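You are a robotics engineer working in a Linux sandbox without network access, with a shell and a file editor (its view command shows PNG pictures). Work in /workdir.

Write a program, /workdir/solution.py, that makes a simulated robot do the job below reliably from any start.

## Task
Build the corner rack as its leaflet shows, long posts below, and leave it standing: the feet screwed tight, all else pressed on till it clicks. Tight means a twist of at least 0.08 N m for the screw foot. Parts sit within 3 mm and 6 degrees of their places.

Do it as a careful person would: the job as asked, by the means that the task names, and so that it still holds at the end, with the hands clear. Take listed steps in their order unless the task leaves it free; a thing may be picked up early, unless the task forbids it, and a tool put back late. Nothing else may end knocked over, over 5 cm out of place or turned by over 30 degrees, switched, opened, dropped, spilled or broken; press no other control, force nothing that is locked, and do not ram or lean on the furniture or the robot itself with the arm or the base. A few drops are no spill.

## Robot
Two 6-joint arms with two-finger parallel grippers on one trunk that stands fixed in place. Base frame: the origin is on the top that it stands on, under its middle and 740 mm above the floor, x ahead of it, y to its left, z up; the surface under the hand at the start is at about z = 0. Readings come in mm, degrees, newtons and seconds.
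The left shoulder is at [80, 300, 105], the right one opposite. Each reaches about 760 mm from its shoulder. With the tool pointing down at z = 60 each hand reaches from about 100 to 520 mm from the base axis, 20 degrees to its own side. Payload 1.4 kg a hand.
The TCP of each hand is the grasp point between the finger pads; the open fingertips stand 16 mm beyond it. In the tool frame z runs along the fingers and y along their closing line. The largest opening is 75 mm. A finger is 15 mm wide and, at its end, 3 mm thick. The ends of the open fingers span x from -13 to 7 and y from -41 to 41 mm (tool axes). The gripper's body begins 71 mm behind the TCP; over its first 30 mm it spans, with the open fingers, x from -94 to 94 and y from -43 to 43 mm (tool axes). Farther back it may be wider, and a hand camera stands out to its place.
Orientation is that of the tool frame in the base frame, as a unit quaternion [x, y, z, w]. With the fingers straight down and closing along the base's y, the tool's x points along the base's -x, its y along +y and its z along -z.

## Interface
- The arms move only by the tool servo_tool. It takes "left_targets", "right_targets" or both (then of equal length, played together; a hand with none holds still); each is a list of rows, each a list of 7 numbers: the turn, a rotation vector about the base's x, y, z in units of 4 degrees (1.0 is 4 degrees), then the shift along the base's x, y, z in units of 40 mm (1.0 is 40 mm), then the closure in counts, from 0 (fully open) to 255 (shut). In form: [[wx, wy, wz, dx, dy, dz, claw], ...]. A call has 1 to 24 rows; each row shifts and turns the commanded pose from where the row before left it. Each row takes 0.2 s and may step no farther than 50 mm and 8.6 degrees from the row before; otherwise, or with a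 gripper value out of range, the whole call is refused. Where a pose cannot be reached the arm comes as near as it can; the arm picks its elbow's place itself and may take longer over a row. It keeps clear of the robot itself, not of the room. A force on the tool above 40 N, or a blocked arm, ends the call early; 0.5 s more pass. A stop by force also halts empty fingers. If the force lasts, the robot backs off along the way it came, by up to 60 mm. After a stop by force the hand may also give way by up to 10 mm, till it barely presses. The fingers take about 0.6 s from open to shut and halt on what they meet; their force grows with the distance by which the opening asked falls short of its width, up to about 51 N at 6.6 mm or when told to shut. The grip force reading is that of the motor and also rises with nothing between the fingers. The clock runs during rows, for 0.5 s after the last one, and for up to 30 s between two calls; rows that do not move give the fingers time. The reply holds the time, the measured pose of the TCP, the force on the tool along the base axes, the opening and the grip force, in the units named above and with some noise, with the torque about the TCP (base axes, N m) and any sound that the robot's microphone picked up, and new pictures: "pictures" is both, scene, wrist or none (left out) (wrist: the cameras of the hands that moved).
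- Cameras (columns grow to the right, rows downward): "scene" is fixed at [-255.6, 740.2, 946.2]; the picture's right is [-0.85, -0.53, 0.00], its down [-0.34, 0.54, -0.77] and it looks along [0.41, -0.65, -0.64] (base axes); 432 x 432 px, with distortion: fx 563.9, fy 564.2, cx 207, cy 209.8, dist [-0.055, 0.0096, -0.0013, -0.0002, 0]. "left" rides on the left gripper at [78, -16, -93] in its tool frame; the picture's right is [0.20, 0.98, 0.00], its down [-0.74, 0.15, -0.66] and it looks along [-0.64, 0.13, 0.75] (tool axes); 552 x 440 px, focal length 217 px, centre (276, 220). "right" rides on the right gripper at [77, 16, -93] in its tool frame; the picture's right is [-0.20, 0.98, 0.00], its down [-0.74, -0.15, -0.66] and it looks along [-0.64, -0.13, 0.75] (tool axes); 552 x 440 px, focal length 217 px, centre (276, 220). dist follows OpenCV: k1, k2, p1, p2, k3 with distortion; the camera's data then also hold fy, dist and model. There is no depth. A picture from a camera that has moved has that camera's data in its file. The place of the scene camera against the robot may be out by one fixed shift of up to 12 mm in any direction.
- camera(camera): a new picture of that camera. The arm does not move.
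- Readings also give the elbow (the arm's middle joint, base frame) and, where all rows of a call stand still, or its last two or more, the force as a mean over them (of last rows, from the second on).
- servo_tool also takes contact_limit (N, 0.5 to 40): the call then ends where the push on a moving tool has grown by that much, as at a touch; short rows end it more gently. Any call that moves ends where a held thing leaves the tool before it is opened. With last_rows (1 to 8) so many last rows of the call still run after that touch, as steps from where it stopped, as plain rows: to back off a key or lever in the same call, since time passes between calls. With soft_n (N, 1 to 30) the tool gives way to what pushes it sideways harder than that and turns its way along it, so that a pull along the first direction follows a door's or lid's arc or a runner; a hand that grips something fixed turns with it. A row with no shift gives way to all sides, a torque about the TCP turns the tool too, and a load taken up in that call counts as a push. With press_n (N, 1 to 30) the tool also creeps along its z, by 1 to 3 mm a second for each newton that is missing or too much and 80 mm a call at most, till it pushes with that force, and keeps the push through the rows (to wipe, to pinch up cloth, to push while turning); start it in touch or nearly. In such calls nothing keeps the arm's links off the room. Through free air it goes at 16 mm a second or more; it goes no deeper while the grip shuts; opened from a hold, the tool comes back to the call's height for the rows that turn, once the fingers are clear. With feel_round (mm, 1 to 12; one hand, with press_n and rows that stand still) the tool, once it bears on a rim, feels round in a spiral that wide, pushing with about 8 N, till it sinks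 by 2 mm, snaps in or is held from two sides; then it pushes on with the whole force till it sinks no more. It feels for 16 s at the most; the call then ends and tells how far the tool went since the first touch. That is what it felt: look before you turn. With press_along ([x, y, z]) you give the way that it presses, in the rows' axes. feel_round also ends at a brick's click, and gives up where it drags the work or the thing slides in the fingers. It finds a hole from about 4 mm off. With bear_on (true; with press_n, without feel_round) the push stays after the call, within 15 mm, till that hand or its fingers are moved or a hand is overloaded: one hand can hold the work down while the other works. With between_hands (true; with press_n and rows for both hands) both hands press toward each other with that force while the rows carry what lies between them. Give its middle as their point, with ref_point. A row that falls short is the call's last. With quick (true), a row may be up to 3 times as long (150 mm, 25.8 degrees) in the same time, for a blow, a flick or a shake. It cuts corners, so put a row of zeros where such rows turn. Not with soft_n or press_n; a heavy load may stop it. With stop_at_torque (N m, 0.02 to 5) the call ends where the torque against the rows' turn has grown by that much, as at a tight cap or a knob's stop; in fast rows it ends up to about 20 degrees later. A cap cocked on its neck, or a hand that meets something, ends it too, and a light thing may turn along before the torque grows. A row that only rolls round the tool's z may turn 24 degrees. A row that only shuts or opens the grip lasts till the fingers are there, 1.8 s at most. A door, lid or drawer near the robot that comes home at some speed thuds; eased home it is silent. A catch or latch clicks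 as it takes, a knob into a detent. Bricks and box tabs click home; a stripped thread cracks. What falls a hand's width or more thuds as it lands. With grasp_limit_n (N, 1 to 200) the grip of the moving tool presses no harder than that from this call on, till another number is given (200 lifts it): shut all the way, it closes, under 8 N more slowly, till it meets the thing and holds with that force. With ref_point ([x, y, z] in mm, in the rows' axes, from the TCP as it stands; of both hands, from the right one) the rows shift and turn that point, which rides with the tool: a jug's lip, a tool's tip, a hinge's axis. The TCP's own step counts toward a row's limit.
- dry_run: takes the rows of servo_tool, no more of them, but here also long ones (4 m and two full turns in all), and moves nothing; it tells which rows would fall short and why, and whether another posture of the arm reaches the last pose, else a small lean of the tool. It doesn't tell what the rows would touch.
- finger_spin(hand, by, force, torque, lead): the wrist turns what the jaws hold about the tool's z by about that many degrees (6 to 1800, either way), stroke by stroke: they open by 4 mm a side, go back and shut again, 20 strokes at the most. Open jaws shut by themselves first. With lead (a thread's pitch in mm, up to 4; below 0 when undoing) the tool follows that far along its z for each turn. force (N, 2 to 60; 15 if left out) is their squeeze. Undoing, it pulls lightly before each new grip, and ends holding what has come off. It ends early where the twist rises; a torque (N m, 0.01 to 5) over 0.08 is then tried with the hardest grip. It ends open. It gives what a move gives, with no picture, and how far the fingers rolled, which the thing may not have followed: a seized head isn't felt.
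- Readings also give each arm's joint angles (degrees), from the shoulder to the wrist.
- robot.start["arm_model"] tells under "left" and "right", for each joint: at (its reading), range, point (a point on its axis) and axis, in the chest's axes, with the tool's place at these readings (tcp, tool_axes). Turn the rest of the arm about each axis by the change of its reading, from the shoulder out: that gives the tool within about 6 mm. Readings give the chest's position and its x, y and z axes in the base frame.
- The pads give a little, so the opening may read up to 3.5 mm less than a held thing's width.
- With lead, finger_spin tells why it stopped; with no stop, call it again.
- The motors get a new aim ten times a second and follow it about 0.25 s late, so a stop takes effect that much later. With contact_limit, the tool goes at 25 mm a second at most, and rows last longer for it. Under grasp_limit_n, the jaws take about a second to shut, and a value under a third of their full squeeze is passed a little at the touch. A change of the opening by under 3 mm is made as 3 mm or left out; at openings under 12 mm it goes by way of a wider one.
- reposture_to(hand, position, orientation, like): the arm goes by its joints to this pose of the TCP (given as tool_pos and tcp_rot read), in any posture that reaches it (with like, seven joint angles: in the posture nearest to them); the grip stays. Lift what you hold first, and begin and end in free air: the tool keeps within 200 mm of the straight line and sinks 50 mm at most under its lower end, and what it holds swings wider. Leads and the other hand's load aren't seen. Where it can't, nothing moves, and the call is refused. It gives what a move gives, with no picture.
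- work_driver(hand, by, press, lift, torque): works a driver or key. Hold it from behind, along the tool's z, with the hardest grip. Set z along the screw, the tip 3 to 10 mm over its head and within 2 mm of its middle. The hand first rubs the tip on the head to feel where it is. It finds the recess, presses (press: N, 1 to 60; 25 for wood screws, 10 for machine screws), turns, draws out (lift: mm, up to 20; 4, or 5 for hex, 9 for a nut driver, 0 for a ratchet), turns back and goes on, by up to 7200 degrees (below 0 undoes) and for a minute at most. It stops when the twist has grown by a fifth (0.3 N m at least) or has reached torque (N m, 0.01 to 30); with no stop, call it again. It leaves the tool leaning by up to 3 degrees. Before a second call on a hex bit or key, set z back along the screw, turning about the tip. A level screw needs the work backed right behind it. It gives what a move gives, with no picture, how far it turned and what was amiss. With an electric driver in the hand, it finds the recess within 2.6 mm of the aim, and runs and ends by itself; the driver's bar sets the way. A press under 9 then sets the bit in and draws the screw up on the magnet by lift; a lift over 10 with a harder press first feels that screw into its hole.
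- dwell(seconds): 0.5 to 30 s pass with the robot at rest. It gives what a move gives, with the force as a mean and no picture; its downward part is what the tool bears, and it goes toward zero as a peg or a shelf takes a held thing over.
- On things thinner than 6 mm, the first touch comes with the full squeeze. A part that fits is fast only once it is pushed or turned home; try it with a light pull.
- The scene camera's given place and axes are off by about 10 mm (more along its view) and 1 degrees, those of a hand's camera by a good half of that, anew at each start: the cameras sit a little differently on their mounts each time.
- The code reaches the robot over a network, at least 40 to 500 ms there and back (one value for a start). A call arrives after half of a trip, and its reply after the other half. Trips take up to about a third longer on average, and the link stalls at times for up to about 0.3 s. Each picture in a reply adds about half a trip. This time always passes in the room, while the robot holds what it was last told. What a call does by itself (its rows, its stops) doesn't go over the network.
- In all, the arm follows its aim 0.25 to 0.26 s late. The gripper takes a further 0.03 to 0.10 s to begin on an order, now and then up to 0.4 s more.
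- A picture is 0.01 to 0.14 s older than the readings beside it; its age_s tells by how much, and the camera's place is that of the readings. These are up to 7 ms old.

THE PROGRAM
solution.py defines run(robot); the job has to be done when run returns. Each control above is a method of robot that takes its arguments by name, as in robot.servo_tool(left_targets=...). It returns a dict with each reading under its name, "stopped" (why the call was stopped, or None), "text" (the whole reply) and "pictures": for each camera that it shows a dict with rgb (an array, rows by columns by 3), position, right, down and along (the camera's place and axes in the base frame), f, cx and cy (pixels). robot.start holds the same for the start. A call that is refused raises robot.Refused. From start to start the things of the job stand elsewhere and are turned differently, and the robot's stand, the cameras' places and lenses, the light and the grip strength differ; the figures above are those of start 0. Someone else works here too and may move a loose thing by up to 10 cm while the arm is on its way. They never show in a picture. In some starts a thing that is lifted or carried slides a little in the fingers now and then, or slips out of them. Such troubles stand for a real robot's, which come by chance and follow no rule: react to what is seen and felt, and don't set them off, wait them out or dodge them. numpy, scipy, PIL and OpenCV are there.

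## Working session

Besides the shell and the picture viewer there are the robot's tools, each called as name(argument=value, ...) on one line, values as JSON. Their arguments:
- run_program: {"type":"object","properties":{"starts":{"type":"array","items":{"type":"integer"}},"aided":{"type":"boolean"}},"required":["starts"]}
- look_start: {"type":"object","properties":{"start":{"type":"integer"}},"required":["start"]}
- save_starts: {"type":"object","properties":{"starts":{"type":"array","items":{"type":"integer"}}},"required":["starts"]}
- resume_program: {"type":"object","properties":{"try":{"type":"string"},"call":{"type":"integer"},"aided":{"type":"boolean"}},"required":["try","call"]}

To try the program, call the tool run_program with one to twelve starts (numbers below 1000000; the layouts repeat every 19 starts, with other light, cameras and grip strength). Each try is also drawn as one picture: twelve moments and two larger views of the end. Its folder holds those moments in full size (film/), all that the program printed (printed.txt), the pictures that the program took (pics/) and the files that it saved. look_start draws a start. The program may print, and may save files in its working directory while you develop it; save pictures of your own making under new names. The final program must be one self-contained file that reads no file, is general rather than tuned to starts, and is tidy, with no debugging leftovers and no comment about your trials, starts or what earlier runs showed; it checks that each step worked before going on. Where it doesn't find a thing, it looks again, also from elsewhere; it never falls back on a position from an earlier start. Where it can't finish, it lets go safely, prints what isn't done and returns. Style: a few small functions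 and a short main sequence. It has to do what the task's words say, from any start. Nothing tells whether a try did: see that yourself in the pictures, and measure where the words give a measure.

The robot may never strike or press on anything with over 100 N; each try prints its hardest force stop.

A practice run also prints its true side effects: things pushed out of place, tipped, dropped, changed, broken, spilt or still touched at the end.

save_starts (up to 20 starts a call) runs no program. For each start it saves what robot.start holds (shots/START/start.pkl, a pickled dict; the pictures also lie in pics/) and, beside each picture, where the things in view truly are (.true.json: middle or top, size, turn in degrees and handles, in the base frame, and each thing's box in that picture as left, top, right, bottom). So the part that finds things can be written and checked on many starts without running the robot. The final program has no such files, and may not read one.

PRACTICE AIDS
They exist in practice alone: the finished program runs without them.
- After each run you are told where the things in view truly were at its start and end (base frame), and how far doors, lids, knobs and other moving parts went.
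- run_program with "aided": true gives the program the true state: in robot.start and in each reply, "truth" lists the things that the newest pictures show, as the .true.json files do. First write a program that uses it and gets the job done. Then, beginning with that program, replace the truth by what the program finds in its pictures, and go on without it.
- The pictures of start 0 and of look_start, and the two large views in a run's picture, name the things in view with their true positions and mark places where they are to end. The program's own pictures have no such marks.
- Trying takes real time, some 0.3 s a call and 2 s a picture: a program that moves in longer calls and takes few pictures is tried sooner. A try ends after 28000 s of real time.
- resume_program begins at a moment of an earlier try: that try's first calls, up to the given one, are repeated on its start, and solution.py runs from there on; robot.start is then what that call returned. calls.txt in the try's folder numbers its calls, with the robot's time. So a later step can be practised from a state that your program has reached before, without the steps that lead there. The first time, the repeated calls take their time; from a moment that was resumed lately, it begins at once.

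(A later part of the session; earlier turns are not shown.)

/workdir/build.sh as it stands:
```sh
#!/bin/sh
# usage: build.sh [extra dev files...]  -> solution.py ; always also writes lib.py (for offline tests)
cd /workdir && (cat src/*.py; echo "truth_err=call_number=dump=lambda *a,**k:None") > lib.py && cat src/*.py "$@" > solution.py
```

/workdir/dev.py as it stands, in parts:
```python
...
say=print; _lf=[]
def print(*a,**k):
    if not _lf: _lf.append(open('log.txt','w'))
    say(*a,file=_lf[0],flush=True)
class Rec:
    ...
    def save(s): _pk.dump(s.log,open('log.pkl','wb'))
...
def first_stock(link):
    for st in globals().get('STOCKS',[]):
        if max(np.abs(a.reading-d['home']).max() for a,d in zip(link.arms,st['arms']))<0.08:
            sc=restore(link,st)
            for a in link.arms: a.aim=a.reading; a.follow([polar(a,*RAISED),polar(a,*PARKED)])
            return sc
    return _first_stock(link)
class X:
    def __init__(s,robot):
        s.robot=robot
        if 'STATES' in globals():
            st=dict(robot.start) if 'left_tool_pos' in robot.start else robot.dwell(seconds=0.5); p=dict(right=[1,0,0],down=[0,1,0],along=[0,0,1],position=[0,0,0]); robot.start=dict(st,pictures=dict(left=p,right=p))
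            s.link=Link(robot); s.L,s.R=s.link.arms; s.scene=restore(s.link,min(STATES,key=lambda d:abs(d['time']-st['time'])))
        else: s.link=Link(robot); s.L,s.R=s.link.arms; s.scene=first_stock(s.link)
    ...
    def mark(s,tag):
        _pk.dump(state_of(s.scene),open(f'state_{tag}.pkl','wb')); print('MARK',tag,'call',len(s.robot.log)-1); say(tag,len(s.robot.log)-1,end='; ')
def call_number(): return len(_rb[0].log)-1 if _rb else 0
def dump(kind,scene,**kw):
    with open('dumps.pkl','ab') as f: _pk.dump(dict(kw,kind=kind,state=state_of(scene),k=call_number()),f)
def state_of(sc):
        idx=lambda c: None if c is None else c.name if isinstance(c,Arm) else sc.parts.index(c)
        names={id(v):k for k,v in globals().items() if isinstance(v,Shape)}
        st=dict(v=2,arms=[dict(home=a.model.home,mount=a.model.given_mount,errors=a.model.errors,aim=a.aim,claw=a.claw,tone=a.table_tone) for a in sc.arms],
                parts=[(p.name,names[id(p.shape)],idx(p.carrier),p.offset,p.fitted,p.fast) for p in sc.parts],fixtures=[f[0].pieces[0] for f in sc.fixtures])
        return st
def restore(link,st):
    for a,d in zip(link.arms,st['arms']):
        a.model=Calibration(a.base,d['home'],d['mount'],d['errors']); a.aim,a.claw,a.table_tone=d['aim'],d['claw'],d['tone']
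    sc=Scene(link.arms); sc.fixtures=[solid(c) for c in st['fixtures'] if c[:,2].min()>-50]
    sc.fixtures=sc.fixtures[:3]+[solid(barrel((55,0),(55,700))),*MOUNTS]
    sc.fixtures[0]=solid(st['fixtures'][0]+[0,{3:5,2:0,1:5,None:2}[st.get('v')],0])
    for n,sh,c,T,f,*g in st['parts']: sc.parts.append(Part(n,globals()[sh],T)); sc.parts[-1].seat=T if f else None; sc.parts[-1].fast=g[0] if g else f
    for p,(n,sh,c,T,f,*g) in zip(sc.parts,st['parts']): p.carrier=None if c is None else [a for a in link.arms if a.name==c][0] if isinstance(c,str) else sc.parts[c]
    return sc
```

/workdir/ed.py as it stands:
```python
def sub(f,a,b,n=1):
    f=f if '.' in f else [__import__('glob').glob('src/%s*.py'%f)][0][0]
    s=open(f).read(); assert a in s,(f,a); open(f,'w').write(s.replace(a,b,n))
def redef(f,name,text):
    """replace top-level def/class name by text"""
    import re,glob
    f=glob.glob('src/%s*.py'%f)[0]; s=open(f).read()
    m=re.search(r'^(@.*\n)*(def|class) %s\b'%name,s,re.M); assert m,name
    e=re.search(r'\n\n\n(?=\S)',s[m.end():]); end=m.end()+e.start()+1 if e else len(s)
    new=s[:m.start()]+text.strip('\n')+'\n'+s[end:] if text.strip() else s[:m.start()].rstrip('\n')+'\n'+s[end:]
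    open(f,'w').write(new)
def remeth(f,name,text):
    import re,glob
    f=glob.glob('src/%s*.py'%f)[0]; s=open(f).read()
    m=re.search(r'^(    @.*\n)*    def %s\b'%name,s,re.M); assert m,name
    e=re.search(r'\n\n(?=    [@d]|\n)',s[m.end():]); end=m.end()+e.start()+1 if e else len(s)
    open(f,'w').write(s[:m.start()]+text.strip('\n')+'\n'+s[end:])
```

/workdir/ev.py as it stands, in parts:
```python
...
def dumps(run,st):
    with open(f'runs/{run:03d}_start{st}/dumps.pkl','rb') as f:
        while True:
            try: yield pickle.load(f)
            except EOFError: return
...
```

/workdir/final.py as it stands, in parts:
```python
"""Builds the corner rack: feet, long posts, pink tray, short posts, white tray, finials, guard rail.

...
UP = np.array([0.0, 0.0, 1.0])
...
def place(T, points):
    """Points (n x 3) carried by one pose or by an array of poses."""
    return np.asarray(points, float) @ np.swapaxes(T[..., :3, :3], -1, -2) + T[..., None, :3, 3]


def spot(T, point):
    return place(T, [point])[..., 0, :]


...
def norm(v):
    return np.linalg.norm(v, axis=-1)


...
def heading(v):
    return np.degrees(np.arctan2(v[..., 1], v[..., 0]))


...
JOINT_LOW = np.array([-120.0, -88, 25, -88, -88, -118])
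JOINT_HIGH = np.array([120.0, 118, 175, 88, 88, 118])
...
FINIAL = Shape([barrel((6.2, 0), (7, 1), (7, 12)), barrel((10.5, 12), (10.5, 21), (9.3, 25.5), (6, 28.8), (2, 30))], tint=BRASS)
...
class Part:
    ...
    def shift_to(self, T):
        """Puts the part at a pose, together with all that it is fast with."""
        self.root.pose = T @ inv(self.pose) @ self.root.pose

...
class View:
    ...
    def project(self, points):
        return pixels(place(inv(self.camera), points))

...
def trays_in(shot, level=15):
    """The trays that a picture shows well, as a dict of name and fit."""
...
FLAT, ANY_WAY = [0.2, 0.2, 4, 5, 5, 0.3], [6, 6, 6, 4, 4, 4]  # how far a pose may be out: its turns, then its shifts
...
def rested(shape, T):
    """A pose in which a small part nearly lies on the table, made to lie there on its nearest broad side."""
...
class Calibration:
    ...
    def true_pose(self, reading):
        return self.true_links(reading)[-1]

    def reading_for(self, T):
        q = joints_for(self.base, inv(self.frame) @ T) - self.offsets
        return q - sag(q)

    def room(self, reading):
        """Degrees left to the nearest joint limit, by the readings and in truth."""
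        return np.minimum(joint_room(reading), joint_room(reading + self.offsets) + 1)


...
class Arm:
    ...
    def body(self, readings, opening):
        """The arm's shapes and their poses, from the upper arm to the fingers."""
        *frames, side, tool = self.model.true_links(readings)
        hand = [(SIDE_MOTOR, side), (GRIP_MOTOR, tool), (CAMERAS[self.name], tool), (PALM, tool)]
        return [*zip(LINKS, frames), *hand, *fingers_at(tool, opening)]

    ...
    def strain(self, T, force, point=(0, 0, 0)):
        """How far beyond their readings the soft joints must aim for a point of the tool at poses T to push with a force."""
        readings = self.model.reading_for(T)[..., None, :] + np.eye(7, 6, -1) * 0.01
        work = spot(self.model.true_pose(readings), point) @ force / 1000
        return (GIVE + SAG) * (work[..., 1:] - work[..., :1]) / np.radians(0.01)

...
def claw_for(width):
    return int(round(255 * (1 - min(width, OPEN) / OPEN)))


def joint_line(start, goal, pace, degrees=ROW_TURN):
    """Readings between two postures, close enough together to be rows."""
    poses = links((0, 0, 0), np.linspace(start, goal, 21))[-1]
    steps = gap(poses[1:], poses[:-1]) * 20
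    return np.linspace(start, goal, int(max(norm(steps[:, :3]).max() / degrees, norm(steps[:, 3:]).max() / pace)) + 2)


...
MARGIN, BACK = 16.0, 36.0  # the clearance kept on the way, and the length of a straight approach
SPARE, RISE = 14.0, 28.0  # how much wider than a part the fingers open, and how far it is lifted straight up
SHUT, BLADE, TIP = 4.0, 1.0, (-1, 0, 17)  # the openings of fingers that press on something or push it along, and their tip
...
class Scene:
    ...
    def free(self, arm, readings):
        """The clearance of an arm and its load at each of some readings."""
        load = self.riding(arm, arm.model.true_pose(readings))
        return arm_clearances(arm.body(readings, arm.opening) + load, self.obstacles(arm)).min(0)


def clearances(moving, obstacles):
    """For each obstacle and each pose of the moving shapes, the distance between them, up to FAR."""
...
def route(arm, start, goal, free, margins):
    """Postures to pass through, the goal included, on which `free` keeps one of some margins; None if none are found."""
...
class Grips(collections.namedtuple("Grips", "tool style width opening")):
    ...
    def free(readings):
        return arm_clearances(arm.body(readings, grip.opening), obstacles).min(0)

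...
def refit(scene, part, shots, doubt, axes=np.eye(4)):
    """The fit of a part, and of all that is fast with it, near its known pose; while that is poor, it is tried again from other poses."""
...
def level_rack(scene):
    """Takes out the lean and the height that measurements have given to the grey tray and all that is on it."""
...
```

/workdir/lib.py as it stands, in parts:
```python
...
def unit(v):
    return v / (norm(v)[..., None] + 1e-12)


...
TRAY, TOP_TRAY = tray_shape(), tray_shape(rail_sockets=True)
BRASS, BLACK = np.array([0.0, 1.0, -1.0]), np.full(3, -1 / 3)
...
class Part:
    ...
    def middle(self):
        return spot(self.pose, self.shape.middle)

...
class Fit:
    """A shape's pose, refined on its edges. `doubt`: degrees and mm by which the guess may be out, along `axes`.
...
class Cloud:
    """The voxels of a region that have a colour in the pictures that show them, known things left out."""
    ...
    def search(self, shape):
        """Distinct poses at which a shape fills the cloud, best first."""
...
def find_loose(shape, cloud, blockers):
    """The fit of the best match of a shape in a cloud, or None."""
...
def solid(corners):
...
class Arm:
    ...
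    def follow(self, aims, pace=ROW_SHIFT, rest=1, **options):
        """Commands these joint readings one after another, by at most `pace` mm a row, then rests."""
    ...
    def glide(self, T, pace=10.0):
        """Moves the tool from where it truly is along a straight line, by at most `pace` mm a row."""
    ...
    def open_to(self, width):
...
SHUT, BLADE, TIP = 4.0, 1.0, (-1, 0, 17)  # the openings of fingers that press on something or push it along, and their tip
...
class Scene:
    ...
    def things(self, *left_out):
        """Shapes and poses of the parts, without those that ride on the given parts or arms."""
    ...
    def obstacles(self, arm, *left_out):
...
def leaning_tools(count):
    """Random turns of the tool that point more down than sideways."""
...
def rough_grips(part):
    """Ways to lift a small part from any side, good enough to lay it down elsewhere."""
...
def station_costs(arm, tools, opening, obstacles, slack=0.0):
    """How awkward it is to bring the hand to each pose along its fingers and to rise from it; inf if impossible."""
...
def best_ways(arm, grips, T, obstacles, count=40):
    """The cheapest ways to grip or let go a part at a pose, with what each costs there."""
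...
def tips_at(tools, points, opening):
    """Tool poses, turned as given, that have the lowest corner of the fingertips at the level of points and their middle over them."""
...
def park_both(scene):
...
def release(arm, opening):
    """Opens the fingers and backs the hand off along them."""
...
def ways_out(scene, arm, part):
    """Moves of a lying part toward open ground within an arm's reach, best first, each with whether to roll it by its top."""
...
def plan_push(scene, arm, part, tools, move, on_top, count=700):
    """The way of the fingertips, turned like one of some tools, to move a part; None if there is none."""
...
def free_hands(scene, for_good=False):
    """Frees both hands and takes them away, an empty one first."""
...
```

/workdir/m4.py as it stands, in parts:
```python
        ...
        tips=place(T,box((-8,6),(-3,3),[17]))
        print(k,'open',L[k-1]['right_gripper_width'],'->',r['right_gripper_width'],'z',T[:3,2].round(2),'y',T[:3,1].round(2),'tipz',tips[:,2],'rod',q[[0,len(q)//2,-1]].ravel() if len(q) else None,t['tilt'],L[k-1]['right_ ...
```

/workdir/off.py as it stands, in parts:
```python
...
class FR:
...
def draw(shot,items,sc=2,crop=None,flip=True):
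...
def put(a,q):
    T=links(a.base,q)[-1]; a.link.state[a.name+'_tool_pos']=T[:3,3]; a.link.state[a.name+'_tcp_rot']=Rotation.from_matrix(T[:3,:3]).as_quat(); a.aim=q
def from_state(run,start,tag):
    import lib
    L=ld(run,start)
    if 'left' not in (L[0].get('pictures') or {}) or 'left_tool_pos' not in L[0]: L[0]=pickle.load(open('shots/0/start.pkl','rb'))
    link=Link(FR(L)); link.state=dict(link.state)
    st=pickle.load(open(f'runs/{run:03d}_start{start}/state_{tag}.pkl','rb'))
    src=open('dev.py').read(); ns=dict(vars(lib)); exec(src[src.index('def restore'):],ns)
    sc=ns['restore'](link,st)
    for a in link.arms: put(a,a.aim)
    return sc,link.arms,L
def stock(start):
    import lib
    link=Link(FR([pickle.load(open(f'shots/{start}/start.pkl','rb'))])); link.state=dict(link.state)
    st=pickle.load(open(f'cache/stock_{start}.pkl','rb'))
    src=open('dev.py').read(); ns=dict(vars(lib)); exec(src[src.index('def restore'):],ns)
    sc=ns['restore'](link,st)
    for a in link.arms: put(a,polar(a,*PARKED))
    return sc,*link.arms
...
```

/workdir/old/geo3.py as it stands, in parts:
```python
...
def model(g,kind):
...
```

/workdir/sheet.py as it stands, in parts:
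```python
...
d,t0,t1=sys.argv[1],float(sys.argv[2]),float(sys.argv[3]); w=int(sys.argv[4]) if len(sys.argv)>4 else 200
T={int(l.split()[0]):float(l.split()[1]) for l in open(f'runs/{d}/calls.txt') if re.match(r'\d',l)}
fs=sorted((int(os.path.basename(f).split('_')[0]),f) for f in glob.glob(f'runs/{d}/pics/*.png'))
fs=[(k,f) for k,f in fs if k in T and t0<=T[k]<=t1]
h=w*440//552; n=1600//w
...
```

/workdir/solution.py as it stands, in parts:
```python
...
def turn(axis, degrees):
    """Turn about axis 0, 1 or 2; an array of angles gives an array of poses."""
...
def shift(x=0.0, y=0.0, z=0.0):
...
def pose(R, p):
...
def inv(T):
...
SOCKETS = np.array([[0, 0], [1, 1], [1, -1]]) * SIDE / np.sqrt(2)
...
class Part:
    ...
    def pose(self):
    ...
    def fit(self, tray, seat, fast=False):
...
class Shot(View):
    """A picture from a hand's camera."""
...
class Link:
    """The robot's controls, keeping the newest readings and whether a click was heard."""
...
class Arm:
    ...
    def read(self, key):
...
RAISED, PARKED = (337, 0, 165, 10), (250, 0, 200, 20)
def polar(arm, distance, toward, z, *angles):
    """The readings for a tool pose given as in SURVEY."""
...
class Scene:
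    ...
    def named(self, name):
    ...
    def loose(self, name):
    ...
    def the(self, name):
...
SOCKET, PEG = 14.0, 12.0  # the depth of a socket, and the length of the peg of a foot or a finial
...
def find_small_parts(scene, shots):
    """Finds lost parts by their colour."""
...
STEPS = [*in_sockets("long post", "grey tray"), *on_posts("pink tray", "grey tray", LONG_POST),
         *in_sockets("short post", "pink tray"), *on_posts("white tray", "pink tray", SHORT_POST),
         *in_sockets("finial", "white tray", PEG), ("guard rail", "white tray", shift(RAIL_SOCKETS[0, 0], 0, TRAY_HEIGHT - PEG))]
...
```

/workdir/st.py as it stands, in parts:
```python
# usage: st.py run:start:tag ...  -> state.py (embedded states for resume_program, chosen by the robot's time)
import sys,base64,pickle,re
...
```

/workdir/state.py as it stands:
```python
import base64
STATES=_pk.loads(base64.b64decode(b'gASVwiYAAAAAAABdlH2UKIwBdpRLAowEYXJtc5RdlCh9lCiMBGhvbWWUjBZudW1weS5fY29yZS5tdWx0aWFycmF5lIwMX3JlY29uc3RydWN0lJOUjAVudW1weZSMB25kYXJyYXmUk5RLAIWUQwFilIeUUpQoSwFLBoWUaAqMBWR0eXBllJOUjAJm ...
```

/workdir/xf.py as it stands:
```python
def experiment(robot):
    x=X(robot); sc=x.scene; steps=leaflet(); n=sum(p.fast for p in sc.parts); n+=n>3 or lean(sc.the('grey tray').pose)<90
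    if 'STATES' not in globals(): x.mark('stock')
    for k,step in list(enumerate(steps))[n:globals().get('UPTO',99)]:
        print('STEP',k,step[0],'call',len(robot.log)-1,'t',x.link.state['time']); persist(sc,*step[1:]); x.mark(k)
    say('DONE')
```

```bash
cd /workdir && cat > fin.py <<'E'
"""rebuild arms and shots of a final run from its pictures"""
from off import *
import glob,json,re,lib
from PIL import Image
def load(run,start):
    d=f'runs/{run:03d}_start{start}'; S0=pickle.load(open(f'shots/{start}/start.pkl','rb'))
    link=Link(FR([S0])); link.state=dict(link.state); arms={a.name:a for a in link.arms}
    C=[l.split() for l in open(d+'/calls.txt') if re.match(r'\d',l)]; cams=[(int(c[0]),float(c[1])) for c in C if c[3]=='camera']
    fs=[x for x in sorted((int(os.path.basename(f).split('_')[0]),f) for f in glob.glob(d+'/pics/*.png')) if x[0]>0]
    index={c[0]:(f,c[1]) for (p,f),c in zip(fs,cams)}
    def shot(k):
        f=index[k][0]; a=arms[f.split('_')[-1][:-4]]; j=json.load(open(f[:-3]+'json'))
        R=Rotation.from_matrix(np.transpose([j[x] for x in ('right','down','along')])).as_matrix()
        T=pose(R,j['position'])@inv(a.model.given_mount)
        link.state[a.name+'_tool_pos']=T[:3,3]; link.state[a.name+'_tcp_rot']=Rotation.from_matrix(T[:3,:3]).as_quat(); a.aim=a.reading
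        s=Shot(a,np.array(Image.open(f).convert('RGB'))); s.k=k; return s
    ks=sorted(index); cf=f'cache/fin_{run}_{start}.pkl'
    if not os.path.exists(cf):
        it=iter(ks)
        for a in link.arms: a.follow=lambda *x,**k:0; a.look=lambda: shot(next(it))
        keep=lib.seek; lib.seek=lambda sc,shots: find_small_parts(sc,shots)
        sc=lib.first_stock(link); lib.seek=keep
        for a in link.arms: del a.follow, a.look
        src=open('dev.py').read(); ns=dict(vars(lib)); exec(src[src.index('def state_of'):],ns)
        pickle.dump(ns['state_of'](sc),open(cf,'wb'))
    src=open('dev.py').read(); ns=dict(vars(lib)); exec(src[src.index('def restore'):],ns)
    sc=ns['restore'](link,pickle.load(open(cf,'rb')))
    for a in link.arms: put(a,polar(a,*PARKED))
    return sc,shot,index
def build(sc,site,upto):
    g=sc.the('grey tray'); g.carrier=None; g.offset=site
    for f,s in zip(sc.named('foot'),shift(*SOCKETS.T,PEG)@turn(0,180)): f.fit(g,s,True)
    for name,tray,seat in STEPS[:upto]: sc.loose(name)[0].fit(sc.the(tray),seat,True)
E
./build.sh dev.py xf.py; cp final_v1.py solution.py; python3 - <<'E'
import glob,os,re
d='058_start210'
C=[l.split() for l in open(f'runs/{d}/calls.txt') if re.match(r'\d',l)]
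cams=[(int(c[0]),float(c[1])) for c in C if c[3]=='camera']
print([c for c in cams if 2000<c[1]<3000])
E
python3 - <<'E'
import re
s=open('/workdir/sheet.py').read()
s=s.replace("fs=[(k,f) for k,f in fs if k in T and t0<=T[k]<=t1]","cams=[int(l.split()[0]) for l in open(f'runs/{d}/calls.txt') if re.match(r'\\d',l) and 'camera' in l]\nfs=[(k,f) for k,(p,f) in zip(cams,[x for x in fs if x[0]>0]) if t0<=T[k]<=t1]")
open('/workdir/sheet.py','w').write(s)
E
```

```text
[(854, 2056.3), (881, 2110.8), (885, 2124.9), (893, 2143.4), (895, 2147.3), (919, 2204.6), (922, 2214.6), (924, 2221.0), (926, 2224.6), (929, 2231.1), (931, 2237.0), (934, 2245.3), (937, 2253.1), (939, 2259.1), (942, 2266.7), (945, 2275.6), (947, 2281.3), (949, 2286.5), (952, 2292.5), (954, 2294.9), (956, 2297.2), (959, 2303.3), (961, 2305.6), (963, 2308.1), (966, 2325.6), (968, 2327.4), (970, 2329.2), (973, 2368.3), (975, 2374.4), (977, 2378.0), (980, 2388.7), (983, 2397.0), (985, 2402.0), (988, 2407.8), (990, 2411.9), (993, 2419.3), (996, 2430.2), (998, 2432.1), (1000, 2434.0), (1003, 2439.8), (1005, 2445.2), (1008, 2455.6), (1011, 2463.4), (1013, 2470.1), (1015, 2476.5), (1018, 2496.7), (1020, 2498.6), (1022, 2500.5), (1025, 2520.0), (1027, 2525.5), (1029, 2529.4), (1032, 2548.1), (1034, 2552.0), (1036, 2557.2), (1039, 2565.7), (1042, 2576.8), (1045, 2585.1), (1048, 2592.8), (1050, 2598.9), (1052, 2602.2), (1055, 2609.7), (1057, 2615.8), (1059, 2621.4), (1062, 2629.7), (1065, 2638.3), (1068, 2645.9), (1071, 2657.6), (1074, 2666.2), (1077, 2674.6), (1080, 2681.4), (1083, 2689.5), (1086, 2698.3), (1089, 2704.7), (1091, 2708.8), (1094, 2717.2), (1097, 2744.4), (1099, 2746.2), (1101, 2748.2), (1104, 2778.7), (1106, 2783.2), (1109, 2791.4), (1112, 2814.3), (1114, 2820.4), (1116, 2824.2), (1119, 2831.6), (1122, 2840.1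), (1125, 2847.9), (1128, 2878.9), (1130, 2881.2), (1132, 2883.5), (1135, 2892.0), (1138, 2900.4), (1140, 2904.9), (1143, 2911.6), (1146, 2919.0), (1149, 2928.0), (1152, 2935.8), (1154, 2941.5), (1157, 2950.1), (1160, 2960.0), (1162, 2962.9), (1164, 2966.6), (1167, 2973.2), (1169, 2976.5), (1171, 2978.9), (1174, 2984.4), (1176, 2990.8), (1178, 2995.5)]
```

```bash
cd /workdir && cat > t17.py <<'E'
from fin import *
t=time.time(); sc,shot,index=load(58,209); L,R=sc.arms; print('loaded',time.time()-t)
print(R.model.errors, [ (p.name,p.middle) for p in sc.parts if p.name in('finial','guard rail')])
s1,s2=shot(836),shot(838)
print('tool',R.pose[:3,3],R.pose[:3,:3].round(2).tolist(),R.reading)
best=None
for yaw in range(0,360,10):
  for cx,cy in ((324,-134),):
    site=shift(cx,cy,16)@turn(2,yaw)
    e=min(norm(spot(site,[*q,0])[:2]-R.pose[:2,3]) for q in SOCKETS)
    if e<40: print(yaw,round(e))
f=trays_in(s2,220); print({k:(v.quality,v.hits,v.pose[:3,3],heading(v.pose[:3,0])) for k,v in f.items()})
E
python3 t17.py
```

```text
loaded 42.062103509902954
[ 0.9 -0.  -0.1  0.9  2.4  0.2  0.3 -0.1  0.2 -5.5  4.6 12.2  0.1  0.4  0.  -0.3 -0.2  0.8] [('guard rail', array([ 449. , -480. ,    3.6])), ('finial', array([ 217.2, -393.7,   10.4])), ('finial', array([ 198.2, -199.7,   10.4])), ('finial', array([ 547.5, -391.1,   10.4]))]
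tool [219.4 -77.7 273.3] [[-0.0, -1.0, -0.01], [-0.17, -0.01, 0.98], [-0.98, 0.0, -0.17]] [ 21.2 -36.7 126.4  25.2 -69.1 -23.7]
90 37
100 17
110 12
120 30
180 37
190 17
200 12
210 30
{'white': (0.6932409012131716, 400, array([ 282. , -181.5,  205.3]), np.float64(75.04870905608081))}
```

```bash
cd /workdir && python3 sheet.py 058_start210 1900 2335 200
```

```text
30
```

View /workdir/o.png

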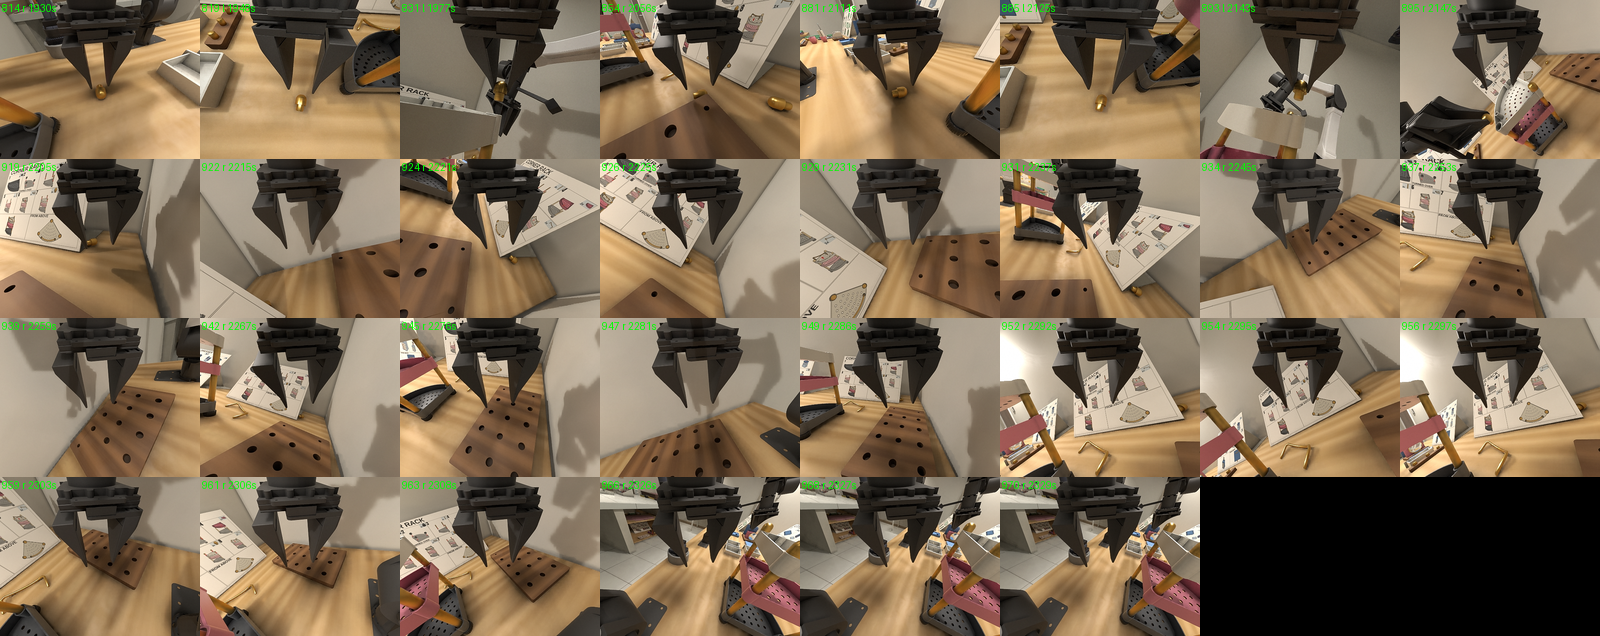

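```bash
cd /workdir && cat > t18.py <<'E'
from fin import *
sc,shot,index=load(58,210); L,R=sc.arms
print([ (p.name,p.middle) for p in sc.parts if p.name in('finial','guard rail')]); print(sc.fixtures[1][0].pieces[0].min(0),sc.fixtures[0][0].pieces[0].max(0), sc.the('block').middle)
T=rested(FINIAL,shift(596,-417,10.4)@turn(2,46)@turn(1,90)@shift(*-FINIAL.middle))
ims=[]
for k in (854,919,924,931,937,952):
    s=shot(k); c=s.project(np.array([[590,-420,10.]]))[0]
    cs=sc.fixtures[1][0].pieces[0]; lo=cs.min(0)
    e=np.vstack([np.linspace([lo[0],lo[1],0],[lo[0],lo[1]+80,0],40),np.linspace([lo[0],lo[1],0],[lo[0]+80,lo[1],0],40),np.linspace([lo[0],lo[1],0],[lo[0]+40,lo[1],80],40)])
    ims.append(draw(s,[(s.project(e),(255,0,0)),(s.project(place(T,FINIAL.skin)),(0,255,0))],sc=3,crop=(c,44)))
Image.fromarray(np.hstack(ims)).save('o.png')
E
python3 t18.py &
cat > t17.py <<'E'
from fin import *
sc,shot,index=load(58,209); L,R=sc.arms
s1,s2=shot(836),shot(838)
T=trays_in(s2,220)['white'].pose
site=shift(*T[:2,3],16)@turn(2,heading(T[:3,0])); build(sc,site,9)
white=sc.the('white tray'); f=refit(sc,white,[s1,s2],ANY_WAY); white.shift_to(f.pose); level_rack(sc)
print(f.quality,place(white.pose,np.c_[SOCKETS,np.zeros(3)]))
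fin=sc.loose('finial')[0]; seat=min((s for _,_,s in STEPS[8:11]),key=lambda s:norm((white.pose@s)[:3,3]-R.pose[:3,3]))
hover=R.pose; tool=shift(z=-RISE)@hover; fin.fit(white,seat,True)
for p in sc.loose('finial'): p.lost=True
put(L,polar(L,*PARKED))
names=['fore','wrist','side','gripm','cam','palm','f+','f-']
def rep(tag,q,op):
    b=R.body(q[None],op)[1:]; obs=[(p.name,[(p.shape,p.pose)]) for p in sc.parts if not p.lost]
    out=[(clearances([m],o).min(),n,on) for n,m in zip(names,b) for on,o in obs]; out.sort()
    print(tag,R.model.true_pose(q)[:3,3],q,'room %.0f'%R.model.room(q),[(round(float(c)),n,on) for c,n,on in out[:4] if c<25])
rep('hover',R.reading,21); q0=R.model.reading_for(tool); rep('in',q0,21)
for F in (18,23): rep('aim%d'%F,q0+R.strain(tool,-F*UP,TIP),21)
qb=R.model.reading_for(tool@shift(z=-BACK)); rep('back',qb,35)
put(R,qb); R.link.state['right_gripper_width']=35
for trial in range(3):
    way=route(R,qb,polar(R,*PARKED),functools.partial(sc.free,R),MARGIN*np.array([1,.6,.3]))
    qs=np.vstack([joint_line(a,b,20) for a,b in zip([qb]+way,way)]); print(len(way),len(qs),sc.free(R,qs).round())
    if trial==0:
        for q in qs[:16:2]: rep('  ',q,35)
E
python3 t17.py; wait
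```

```text
0.7789473684210526 [[ 281.  -178.7  204. ]
 [ 218.3  -66.6  204. ]
 [ 393.2 -116.1  204. ]]
hover [219.4 -77.7 273.3] [ 21.2 -36.7 126.4  25.2 -69.1 -23.7] room 19 [(14, 'f+', 'finial'), (15, 'f-', 'finial'), (20, 'f-', 'finial'), (21, 'cam', 'white tray')]
in [219.4 -77.7 245.3] [ 21.2 -38.1 133.4  19.6 -69.1 -23.7] room 19 [(-1, 'f+', 'finial'), (1, 'f-', 'finial'), (2, 'f-', 'white tray'), (3, 'f+', 'white tray')]
aim18 [205.7 -98.1 165.4] [ 21.2 -35.1 138.3  33.9 -60.7 -23.7] room 27 [(-7, 'f-', 'white tray'), (-6, 'palm', 'white tray'), (1, 'f-', 'pink tray'), (4, 'gripm', 'white tray')]
aim23 [ 197.  -106.2  145.1] [ 21.3 -34.3 139.6  37.8 -58.4 -23.7] room 30 [(-7, 'f-', 'white tray'), (-6, 'palm', 'white tray'), (2, 'f-', 'pink tray'), (2, 'f+', 'white tray')]
back [ 219.8 -113.1  251.6] [  9.6 -35.3 126.   44.9 -78.7 -45.3] room 9 [(-1, 'palm', 'finial'), (1, 'f-', 'finial'), (8, 'palm', 'white tray'), (11, 'f-', 'white tray')]
4 23 [-1.  0.  0.  3.  9. 16. 22. 24. 24. 24. 25. 25. 25. 22. 18. 22. 20. 20. 21. 22. 24. 25. 25.]
   [ 219.8 -113.1  251.6] [  9.6 -35.3 126.   44.9 -78.7 -45.3] room 9 [(-1, 'palm', 'finial'), (1, 'f-', 'finial'), (8, 'palm', 'white tray'), (11, 'f-', 'white tray')]
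   [ 222.8 -117.1  251.5] [  9.3 -35.7 125.   45.8 -75.8 -42.6] room 12 [(0, 'palm', 'finial'), (0, 'f-', 'finial'), (9, 'palm', 'white tray'), (10, 'f-', 'white tray')]
   [ 248.3 -127.2  261.3] [  9.1 -34.1 119.4  46.8 -66.5 -40. ] room 22 [(9, 'f-', 'finial'), (14, 'palm', 'finial'), (19, 'f+', 'white tray'), (22, 'f-', 'white tray')]
   [ 272.7 -140.9  274.1] [  8.8 -32.5 113.7  47.8 -57.2 -37.3] room 31 [(22, 'f+', 'finial'), (22, 'f-', 'finial')]
   [ 284.3 -148.9  281.6] [  8.7 -31.7 110.9  48.3 -52.5 -36. ] room 35 [(24, 'f-', 'finial'), (25, 'f+', 'finial')]
   [ 311.3 -175.5  280. ] [  3.7 -27.4 106.8  50.5 -48.2 -31.2] room 38 [(25, 'f+', 'finial')]
   [ 323.7 -190.1  279. ] [  1.2 -25.2 104.7  51.5 -46.  -28.7] room 36 []
   [ 328.3 -210.6  257.4] [  0.8 -22.4 103.3  55.9 -37.2 -23.1] room 32 [(18, 'f+', 'white tray'), (21, 'f+', 'finial')]
3 24 [-1.  3. 11. 18. 22. 25. 25. 24. 17. 19. 24. 25. 25. 25. 25. 25. 25. 25. 25. 25. 25. 25. 25. 25.]
3 28 [-1.  3.  6.  9. 11. 11. 12.  8. 10. 16. 18. 20. 24. 25. 25. 22. 22. 20. 24. 20. 21. 20. 20. 21. 24. 25. 25. 25.]
[('guard rail', array([ 450.4, -183.8,    5.5])), ('finial', array([ 452.2, -353.2,   10.4])), ('finial', array([ 543.7, -460.2,   10.4])), ('finial', array([ 152.3, -435.4,   10.4]))]
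[ 553. -418.    0.] [ 900. -550.  900.] [ 307.1 -432.4   10.4]
```

View /workdir/o.png

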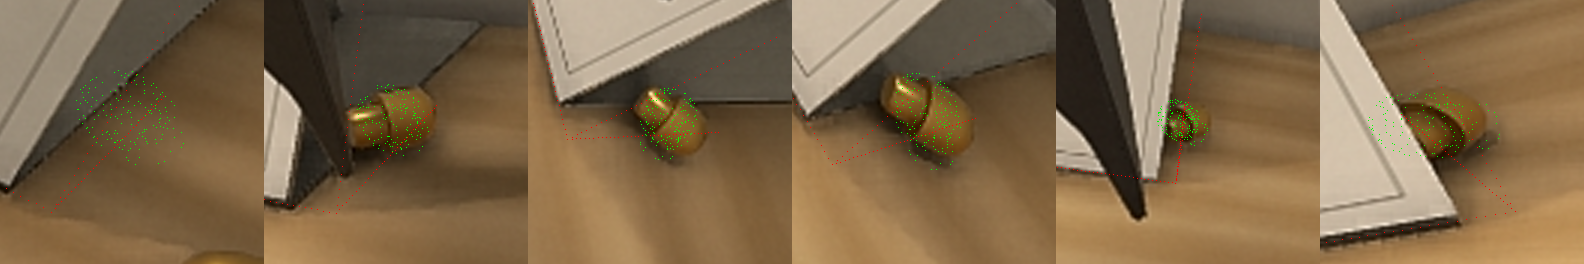

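```bash
cd /workdir && cat >> t17.py <<'E'
print('second')
for d in range(0,80,9): rep('b%d'%d,R.model.reading_for(tool@shift(z=-d)),35)
print(JOINT_LOW,JOINT_HIGH)
import pickle
for a in sc.arms: a.claw=255 if a is R else claw_for(35)
src=open('dev.py').read(); ns=dict(vars(lib)); exec(src[src.index('def state_of'):],ns)
put(R,q0); st=ns['state_of'](sc); st['time']=2008.5
import base64
open('state.py','w').write("import base64\nSTATES=_pk.loads(base64.b64decode(%r))\n"%base64.b64encode(pickle.dumps([st])))
E
python3 t17.py | sed -n '/second/,$p'
```

```text
second
b0 [219.4 -77.7 245.3] [ 21.2 -38.1 133.4  19.6 -69.1 -23.7] room 19 [(5, 'palm', 'white tray'), (5, 'palm', 'finial'), (6, 'f+', 'finial'), (6, 'f+', 'white tray')]
b9 [219.5 -86.6 246.9] [ 18.4 -38.1 132.2  24.  -71.6 -27.1] room 16 [(0, 'palm', 'finial'), (6, 'palm', 'white tray'), (6, 'f+', 'finial'), (7, 'f+', 'white tray')]
b18 [219.6 -95.4 248.5] [ 15.6 -37.8 130.7  29.4 -74.  -31.5] room 14 [(0, 'palm', 'finial'), (8, 'palm', 'white tray'), (8, 'f-', 'finial'), (9, 'f-', 'white tray')]
b27 [ 219.7 -104.3  250. ] [ 12.6 -37.  128.7  36.1 -76.5 -37.4] room 12 [(0, 'palm', 'finial'), (2, 'f-', 'finial'), (7, 'palm', 'white tray'), (10, 'f-', 'white tray')]
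b36 [ 219.8 -113.1  251.6] [  9.6 -35.3 126.   44.9 -78.7 -45.3] room 9 [(-1, 'palm', 'finial'), (1, 'f-', 'finial'), (8, 'palm', 'white tray'), (11, 'f-', 'white tray')]
b45 [ 219.9 -122.   253.2] [  6.5 -32.7 122.6  56.2 -80.7 -56.1] room 7 [(1, 'palm', 'finial'), (1, 'f-', 'finial'), (10, 'palm', 'white tray'), (12, 'f-', 'white tray')]
b54 [ 220.  -130.9  254.7] [  3.4 -28.8 118.7  70.3 -82.1 -70.3] room 6 [(4, 'f-', 'finial'), (6, 'palm', 'finial'), (12, 'palm', 'white tray'), (14, 'f-', 'white tray')]
b63 [ 220.1 -139.7  256.3] [  0.2 -24.  114.9  86.3 -82.7 -87.5] room 2 [(2, 'f-', 'finial'), (13, 'palm', 'white tray'), (13, 'palm', 'finial'), (15, 'f-', 'white tray')]
b72 [ 220.2 -148.6  257.9] [  -2.9  -19.2  112.2  101.6  -82.3 -105. ] room -14 [(4, 'f-', 'finial'), (17, 'f-', 'white tray'), (19, 'palm', 'white tray'), (20, 'palm', 'finial')]
[-120.  -88.   25.  -88.  -88. -118.] [120. 118. 175.  88.  88. 118.]
```

```bash
cd /workdir && python3 - <<'E'
from ed import *
import glob,re
redef('h_sk','release','''def release(scene, arm, opening):
    """Opens the fingers and backs the hand off along them, or lifts it where that way is tight and this one is not."""
    tool, lengths = arm.pose, np.linspace(BACK / 4, BACK, 4)
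    arm.follow([arm.reading], 6)
    arm.open_to(opening)
    ways = tool @ shift(z=-lengths), shift(z=lengths) @ tool
    behind, above = [np.minimum(scene.free(arm, q), arm.model.room(q) + 3).min() for q in map(arm.model.reading_for, ways)]
    print("      release", round(behind, 1), round(above, 1), "UP" * int(behind < min(4, above - 2))) if behind < 4 else 0  # DEV
    arm.glide(ways[int(behind < min(4, above - 2))][-1])
''')
for f in glob.glob('src/*.py'):
    s=open(f).read(); t=re.sub(r'(?<!def )release\((arm|right),',r'release(scene, \1,',s)
    if t!=s: open(f,'w').write(t)
E
grep -n "release(" src/*.py
cat > x3.py <<'E'
def experiment(robot):
    x=X(robot); sc=x.scene; R=x.R
    for a in sc.arms: a.aim=a.reading
    R.claw=255; x.L.claw=claw_for(x.L.opening)
    def show(tag): say(tag,R.pose[:3,3],R.reading,R.opening,R.read('ft_force'),[(t['name'][:5],t['centre'],t['tilt']) for t in robot.camera(camera='scene')['truth'] if 'tray' in t['name'] or 'finial' in t['name']])
    show('start')
    if OLD:
        for k in range(2):
            tool=R.pose; R.follow([R.reading],6); R.open_to(35); show('open'); R.glide(tool@shift(z=-BACK)); show('back')
        park_both(sc)
    else:
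        release(sc,R,35); show('released'); free_hands(sc)
    show('parked')
OLD=False
E
./build.sh dev.py state.py x3.py
cat > t19.py <<'E'
from fin import *
import lib
sc,shot,index=load(58,210); L,R=sc.arms
shots=[shot(k) for k in (922,924,926,929,931,934,937,939,942,945,947,949)]
build(sc,shift(298,-118,16)@turn(2,223)@shift(*-TRAY.middle[:2]),8)
for a in sc.arms: put(a,polar(a,*PARKED))
fs=sorted(sc.loose('finial'),key=lambda p:-p.middle[0]); f=fs[0]
for p,(n,t,s) in zip(fs[1:],STEPS[8:10]): p.fit(sc.the(t),s,True)
v=[shots[1],shots[4],shot(919)]
best=max((Fit(FINIAL,rested(FINIAL,shift(596,-417,10.4)@turn(2,y)@turn(1,90)@shift(*-FINIAL.middle)),v,[1,1,15,4,4,3],[]) for y in range(0,360,30)),key=lambda f:f.quality)
print(best.quality,spot(best.pose,FINIAL.middle),best.pose[:3,2],best.pose[:3,3])
f.lost=True
for hi in (610,660):
    cloud=Cloud(shots,BRASS,(-10,-590,1),(hi,260,62),sc.things()+sc.fixtures); print(hi,[spot(T,FINIAL.middle) for T in cloud.search(FINIAL)]); x=find_loose(FINIAL,cloud,sc.things()); print(x and (x.quality,x.hits))
f.lost=False; f.offset=rested(FINIAL,best.pose)
for a in sc.arms: put(a,polar(a,*PARKED))
keep=sc.fixtures[1][0].pieces[0]
for dy in (0,4,8):
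    sc.fixtures[1]=solid(keep+[0,dy,0]); g=rough_grips(f); print(dy,'grips',len(best_ways(R,g,f.pose,sc.obstacles(R,f),900).tool))
    tools = tips_at(leaning_tools(15000), f.middle + [0, 0, 4], BLADE); ok=np.isfinite(station_costs(R, tools, BLADE, sc.obstacles(R, f))); print(' tools',ok.sum(),'reach',(R.model.room(R.model.reading_for(tools))>2.5).sum())
    tools=np.vstack([tools[ok],tools[:20]])
    for move,on_top in ways_out(sc,R,f)[::6]+[(unit(np.array([-1,-.5,0.])),True),(unit(np.array([-1,-1,0.])),True),(unit(np.array([0,-1,0.])),True)]:
        if plan_push(sc,R,f,tools,move,on_top) is not None: print('  push',move,on_top)
E
(python3 t19.py > t19.out 2>&1 &)
```

```text
src/h_skills.py:143:def release(scene, arm, opening):
src/h_skills.py:201:    release(scene, arm, part.grip.opening)
src/j_flip.py:41:    release(scene, right, give.opening)
src/k_rack.py:194:            release(scene, arm, part.grip.opening)
src/k_rack.py:233:    release(scene, arm, SHUT)
src/l_main.py:21:        release(scene, arm, arm.opening + SPARE)
src/l_main.py:24:            release(scene, arm, arm.opening)
```

resume_program(try="058_start209", call=851, aided=true)

```text
start 209: the program ran to its end; ended at 2021 s after 7 calls; force stops 0; side effects: none; picture: runs/060_start209/film.png
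truly, at the start (base frame, mm): grey corner tray middle [407.0, -135.0, 15.0], turned 70.0 degrees; screw foot middle [270.0, -304.0, 23.0], turned -90.0 degrees; screw foot middle [270.0, -360.0, 23.0], turned -90.0 degrees; screw foot middle [270.0, -416.0, 23.0], turned -90.0 degrees; long post middle [438.0, -304.0, 59.0], turned -90.0 degrees; long post middle [438.0, -360.0, 59.0], turned -90.0 degrees; long post middle [438.0, -416.0, 59.0], turned -90.0 degrees; pink corner tray middle [267.0, 128.0, 15.0], turned -95.0 degrees; short post middle [382.0, -304.0, 43.0], turned -90.0 degrees; short post middle [382.0, -360.0, 43.0], turned -90.0 degrees; short post middle [382.0, -416.0, 43.0], turned -90.0 degrees; white corner tray middle [461.0, 124.0, 15.0], turned -92.0 degrees; post finial middle [545.0, -390.0, 11.0], turned 137.0 degrees; post finial middle [199.0, -200.0, 11.0], turned -10.0 degrees; guard rail middle [451.0, -480.0, 4.0], turned 177.0 degrees; drawer knob middle [380.0, 320.0, 20.0], turned -90.0 degrees
truly, at the end (base frame, mm): grey corner tray middle [300.0, -118.0, 31.0], turned 165.0 degrees; screw foot middle [394.0, -115.0, 14.0], turned -67.0 degrees; screw foot middle [219.0, -69.0, 14.0], turned 148.0 degrees; long post middle [283.0, -179.0, 86.0], turned -105.0 degrees; long post middle [219.0, -69.0, 86.0], turned 16.0 degrees; long post middle [394.0, -115.0, 86.0], turned -74.0 degrees; pink corner tray middle [300.0, -118.0, 141.0], turned 165.0 degrees; short post middle [283.0, -179.0, 181.0], turned -60.0 degrees; short post middle [219.0, -69.0, 180.0], turned -29.0 degrees; short post middle [394.0, -115.0, 180.0], turned -75.0 degrees; white corner tray middle [300.0, -118.0, 220.0], turned 165.0 degrees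; post finial middle [545.0, -390.0, 11.0], turned 137.0 degrees; post finial middle [284.0, -179.0, 239.0], turned 173.0 degrees; post finial middle [219.0, -69.0, 239.0], turned 38.0 degrees; guard rail middle [451.0, -480.0, 4.0], turned 177.0 degrees; little drawer middle [270.0, 314.0, 19.0], turned -180.0 degrees
start [217.8 -80.1 245.9] [ 18.7 -42.  142.1   1.1 -72.8 -11.7] 19.4 [-0.6, 0.4, -1.0] [('grey ', [300.0, -119.0, 31.0], 0), ('pink ', [299.0, -119.0, 142.0], 0), ('white', [299.0, -119.0, 220.0], 0), ('post ', [545.0, -390.0, 11.0], 90), ('post ', [218.0, -70.0, 239.0], 5)]
released [217.7 -80.1 278.4] [ 18.8 -41.1 134.4   7.7 -72.7 -11.7] 35.4 [-1.4, 0.4, -0.9] [('grey ', [300.0, -118.0, 31.0], 0), ('pink ', [300.0, -118.0, 141.0], 0), ('white', [300.0, -118.0, 220.0], 0), ('post ', [545.0, -390.0, 11.0], 90), ('post ', [219.0, -69.0, 239.0], 0)]
parked [ 307.4 -297.4  201.5] [ -0.6 -12.   97.6  73.5  -2.7  -1.2] 35.4 [-4.6, 0.1, -5.1] [('grey ', [300.0, -118.0, 31.0], 0), ('pink ', [300.0, -118.0, 141.0], 0), ('white', [300.0, -118.0, 220.0], 0), ('post ', [545.0, -390.0, 11.0], 90), ('post ', [284.0, -179.0, 239.0], 0), ('post ', [219.0, -69.0, 239.0], 0)]
calls 8 real 7 MB 105
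```

```bash
cd /workdir; cat t19.out; cat runs/059_start209/log.txt
```

```text
0.632 [ 598.  -417.2   10.2] [ 0.9 -0.4 -0. ] [ 584.  -411.8   10.2]
610 [array([ 597.1, -424.8,   12.8])]
None
660 [array([ 594.4, -423.6,   13.6])]
None
0 grips 0
 tools 0 reach 2618
4 grips 0
 tools 0 reach 2628
8 grips 0
 tools 0 reach 2673cat: runs/059_start209/log.txt: No such file or directory
```

```bash
cd /workdir; cat runs/060_start209/log.txt; sed -i 's/^OLD=False/OLD=True/' x3.py && ./build.sh dev.py state.py x3.py
```

```text
      release -0.9 5.4 UP
```

resume_program(try="058_start209", call=851, aided=true)

```text
start 209: the program ran to its end; ended at 2031 s after 12 calls; force stops 0; side effects: rk top is still touched; rk knob1 does not stay where it was left; rk post5 does not stay where it was left; rk post3 does not stay where it was left; picture: runs/061_start209/film.png
truly, at the start (base frame, mm): grey corner tray middle [407.0, -135.0, 15.0], turned 70.0 degrees; screw foot middle [270.0, -304.0, 23.0], turned -90.0 degrees; screw foot middle [270.0, -360.0, 23.0], turned -90.0 degrees; screw foot middle [270.0, -416.0, 23.0], turned -90.0 degrees; long post middle [438.0, -304.0, 59.0], turned -90.0 degrees; long post middle [438.0, -360.0, 59.0], turned -90.0 degrees; long post middle [438.0, -416.0, 59.0], turned -90.0 degrees; pink corner tray middle [267.0, 128.0, 15.0], turned -95.0 degrees; short post middle [382.0, -304.0, 43.0], turned -90.0 degrees; short post middle [382.0, -360.0, 43.0], turned -90.0 degrees; short post middle [382.0, -416.0, 43.0], turned -90.0 degrees; white corner tray middle [461.0, 124.0, 15.0], turned -92.0 degrees; post finial middle [545.0, -390.0, 11.0], turned 137.0 degrees; post finial middle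 [199.0, -200.0, 11.0], turned -10.0 degrees; guard rail middle [451.0, -480.0, 4.0], turned 177.0 degrees; drawer knob middle [380.0, 320.0, 20.0], turned -90.0 degrees
truly, at the end (base frame, mm): grey corner tray middle [382.0, -222.0, 42.0], turned 123.0 degrees; screw foot middle [330.0, -252.0, 16.0], turned -122.0 degrees; screw foot middle [357.0, -130.0, 42.0], turned 106.0 degrees; long post middle [327.0, -266.0, 87.0], turned -148.0 degrees; long post middle [354.0, -144.0, 113.0], turned -26.0 degrees; long post middle [452.0, -294.0, 87.0], turned -117.0 degrees; pink corner tray middle [377.0, -244.0, 150.0], turned 123.0 degrees; short post middle [323.0, -285.0, 179.0], turned -102.0 degrees; short post middle [350.0, -163.0, 205.0], turned -71.0 degrees; short post middle [448.0, -313.0, 179.0], turned -118.0 degrees; white corner tray middle [374.0, -260.0, 226.0], turned 123.0 degrees; post finial middle [320.0, -296.0, 236.0], turned 131.0 degrees; post finial middle [347.0, -174.0, 262.0], turned -4.0 degrees; guard rail middle [451.0, -484.0, 3.0], turned 180.0 degrees; little drawer middle [270.0, 314.0, 19.0], turned -180.0 degrees; drawer knob middle [380.0, 320.0, 20.0], turned -90.0 degrees
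start [217.8 -80.1 245.9] [ 18.7 -42.  142.1   1.1 -72.8 -11.7] 19.4 [-0.6, 0.4, -1.0] [('grey ', [300.0, -119.0, 31.0], 0), ('pink ', [299.0, -119.0, 142.0], 0), ('white', [299.0, -119.0, 220.0], 0), ('post ', [218.0, -70.0, 239.0], 5)]
open [218.4 -79.4 248.1] [ 18.8 -42.  142.2  -0.2 -72.8 -11. ] 35.4 [1.6, 0.2, 0.5] [('grey ', [300.0, -118.0, 31.0], 0), ('pink ', [300.0, -118.0, 141.0], 0), ('white', [300.0, -118.0, 220.0], 0), ('post ', [219.0, -69.0, 239.0], 0)]
back [ 217.5 -115.   245.9] [  6.7 -41.6 137.4  22.7 -84.4 -29.3] 35.4 [-3.5, 2.8, -2.9] [('grey ', [300.0, -118.0, 31.0], 0), ('pink ', [300.0, -118.0, 141.0], 0), ('white', [300.0, -118.0, 220.0], 0), ('post ', [219.0, -69.0, 239.0], 0)]
open [ 217.8 -114.7  245. ] [  6.8 -41.5 137.5  22.5 -84.4 -30. ] 35.4 [-1.1, 1.2, -0.8] [('grey ', [300.0, -118.0, 31.0], 0), ('pink ', [300.0, -118.0, 141.0], 0), ('white', [300.0, -118.0, 220.0], 0), ('post ', [219.0, -69.0, 239.0], 0)]
back [ 274.9 -151.4  234.8] [  -5.6   -7.   116.   106.8  -89.5 -140.1] 35.4 [-3.3, 1.6, 3.1] [('grey ', [324.0, -125.0, 33.0], 2), ('pink ', [326.0, -128.0, 143.0], 2), ('white', [328.0, -130.0, 221.0], 2), ('post ', [240.0, -95.0, 243.0], 2)]
parked [ 323.1 -239.6  246.6] [  1.2 -14.8  93.3  69.2 -20.   -0.8] 37.5 [-4.7, 5.1, 15.8] [('grey ', [382.0, -222.0, 42.0], 12), ('pink ', [377.0, -244.0, 150.0], 12), ('white', [374.0, -259.0, 226.0], 12), ('post ', [320.0, -296.0, 236.0], 12), ('post ', [347.0, -174.0, 262.0], 12)]
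calls 13 real 19 MB 110
```

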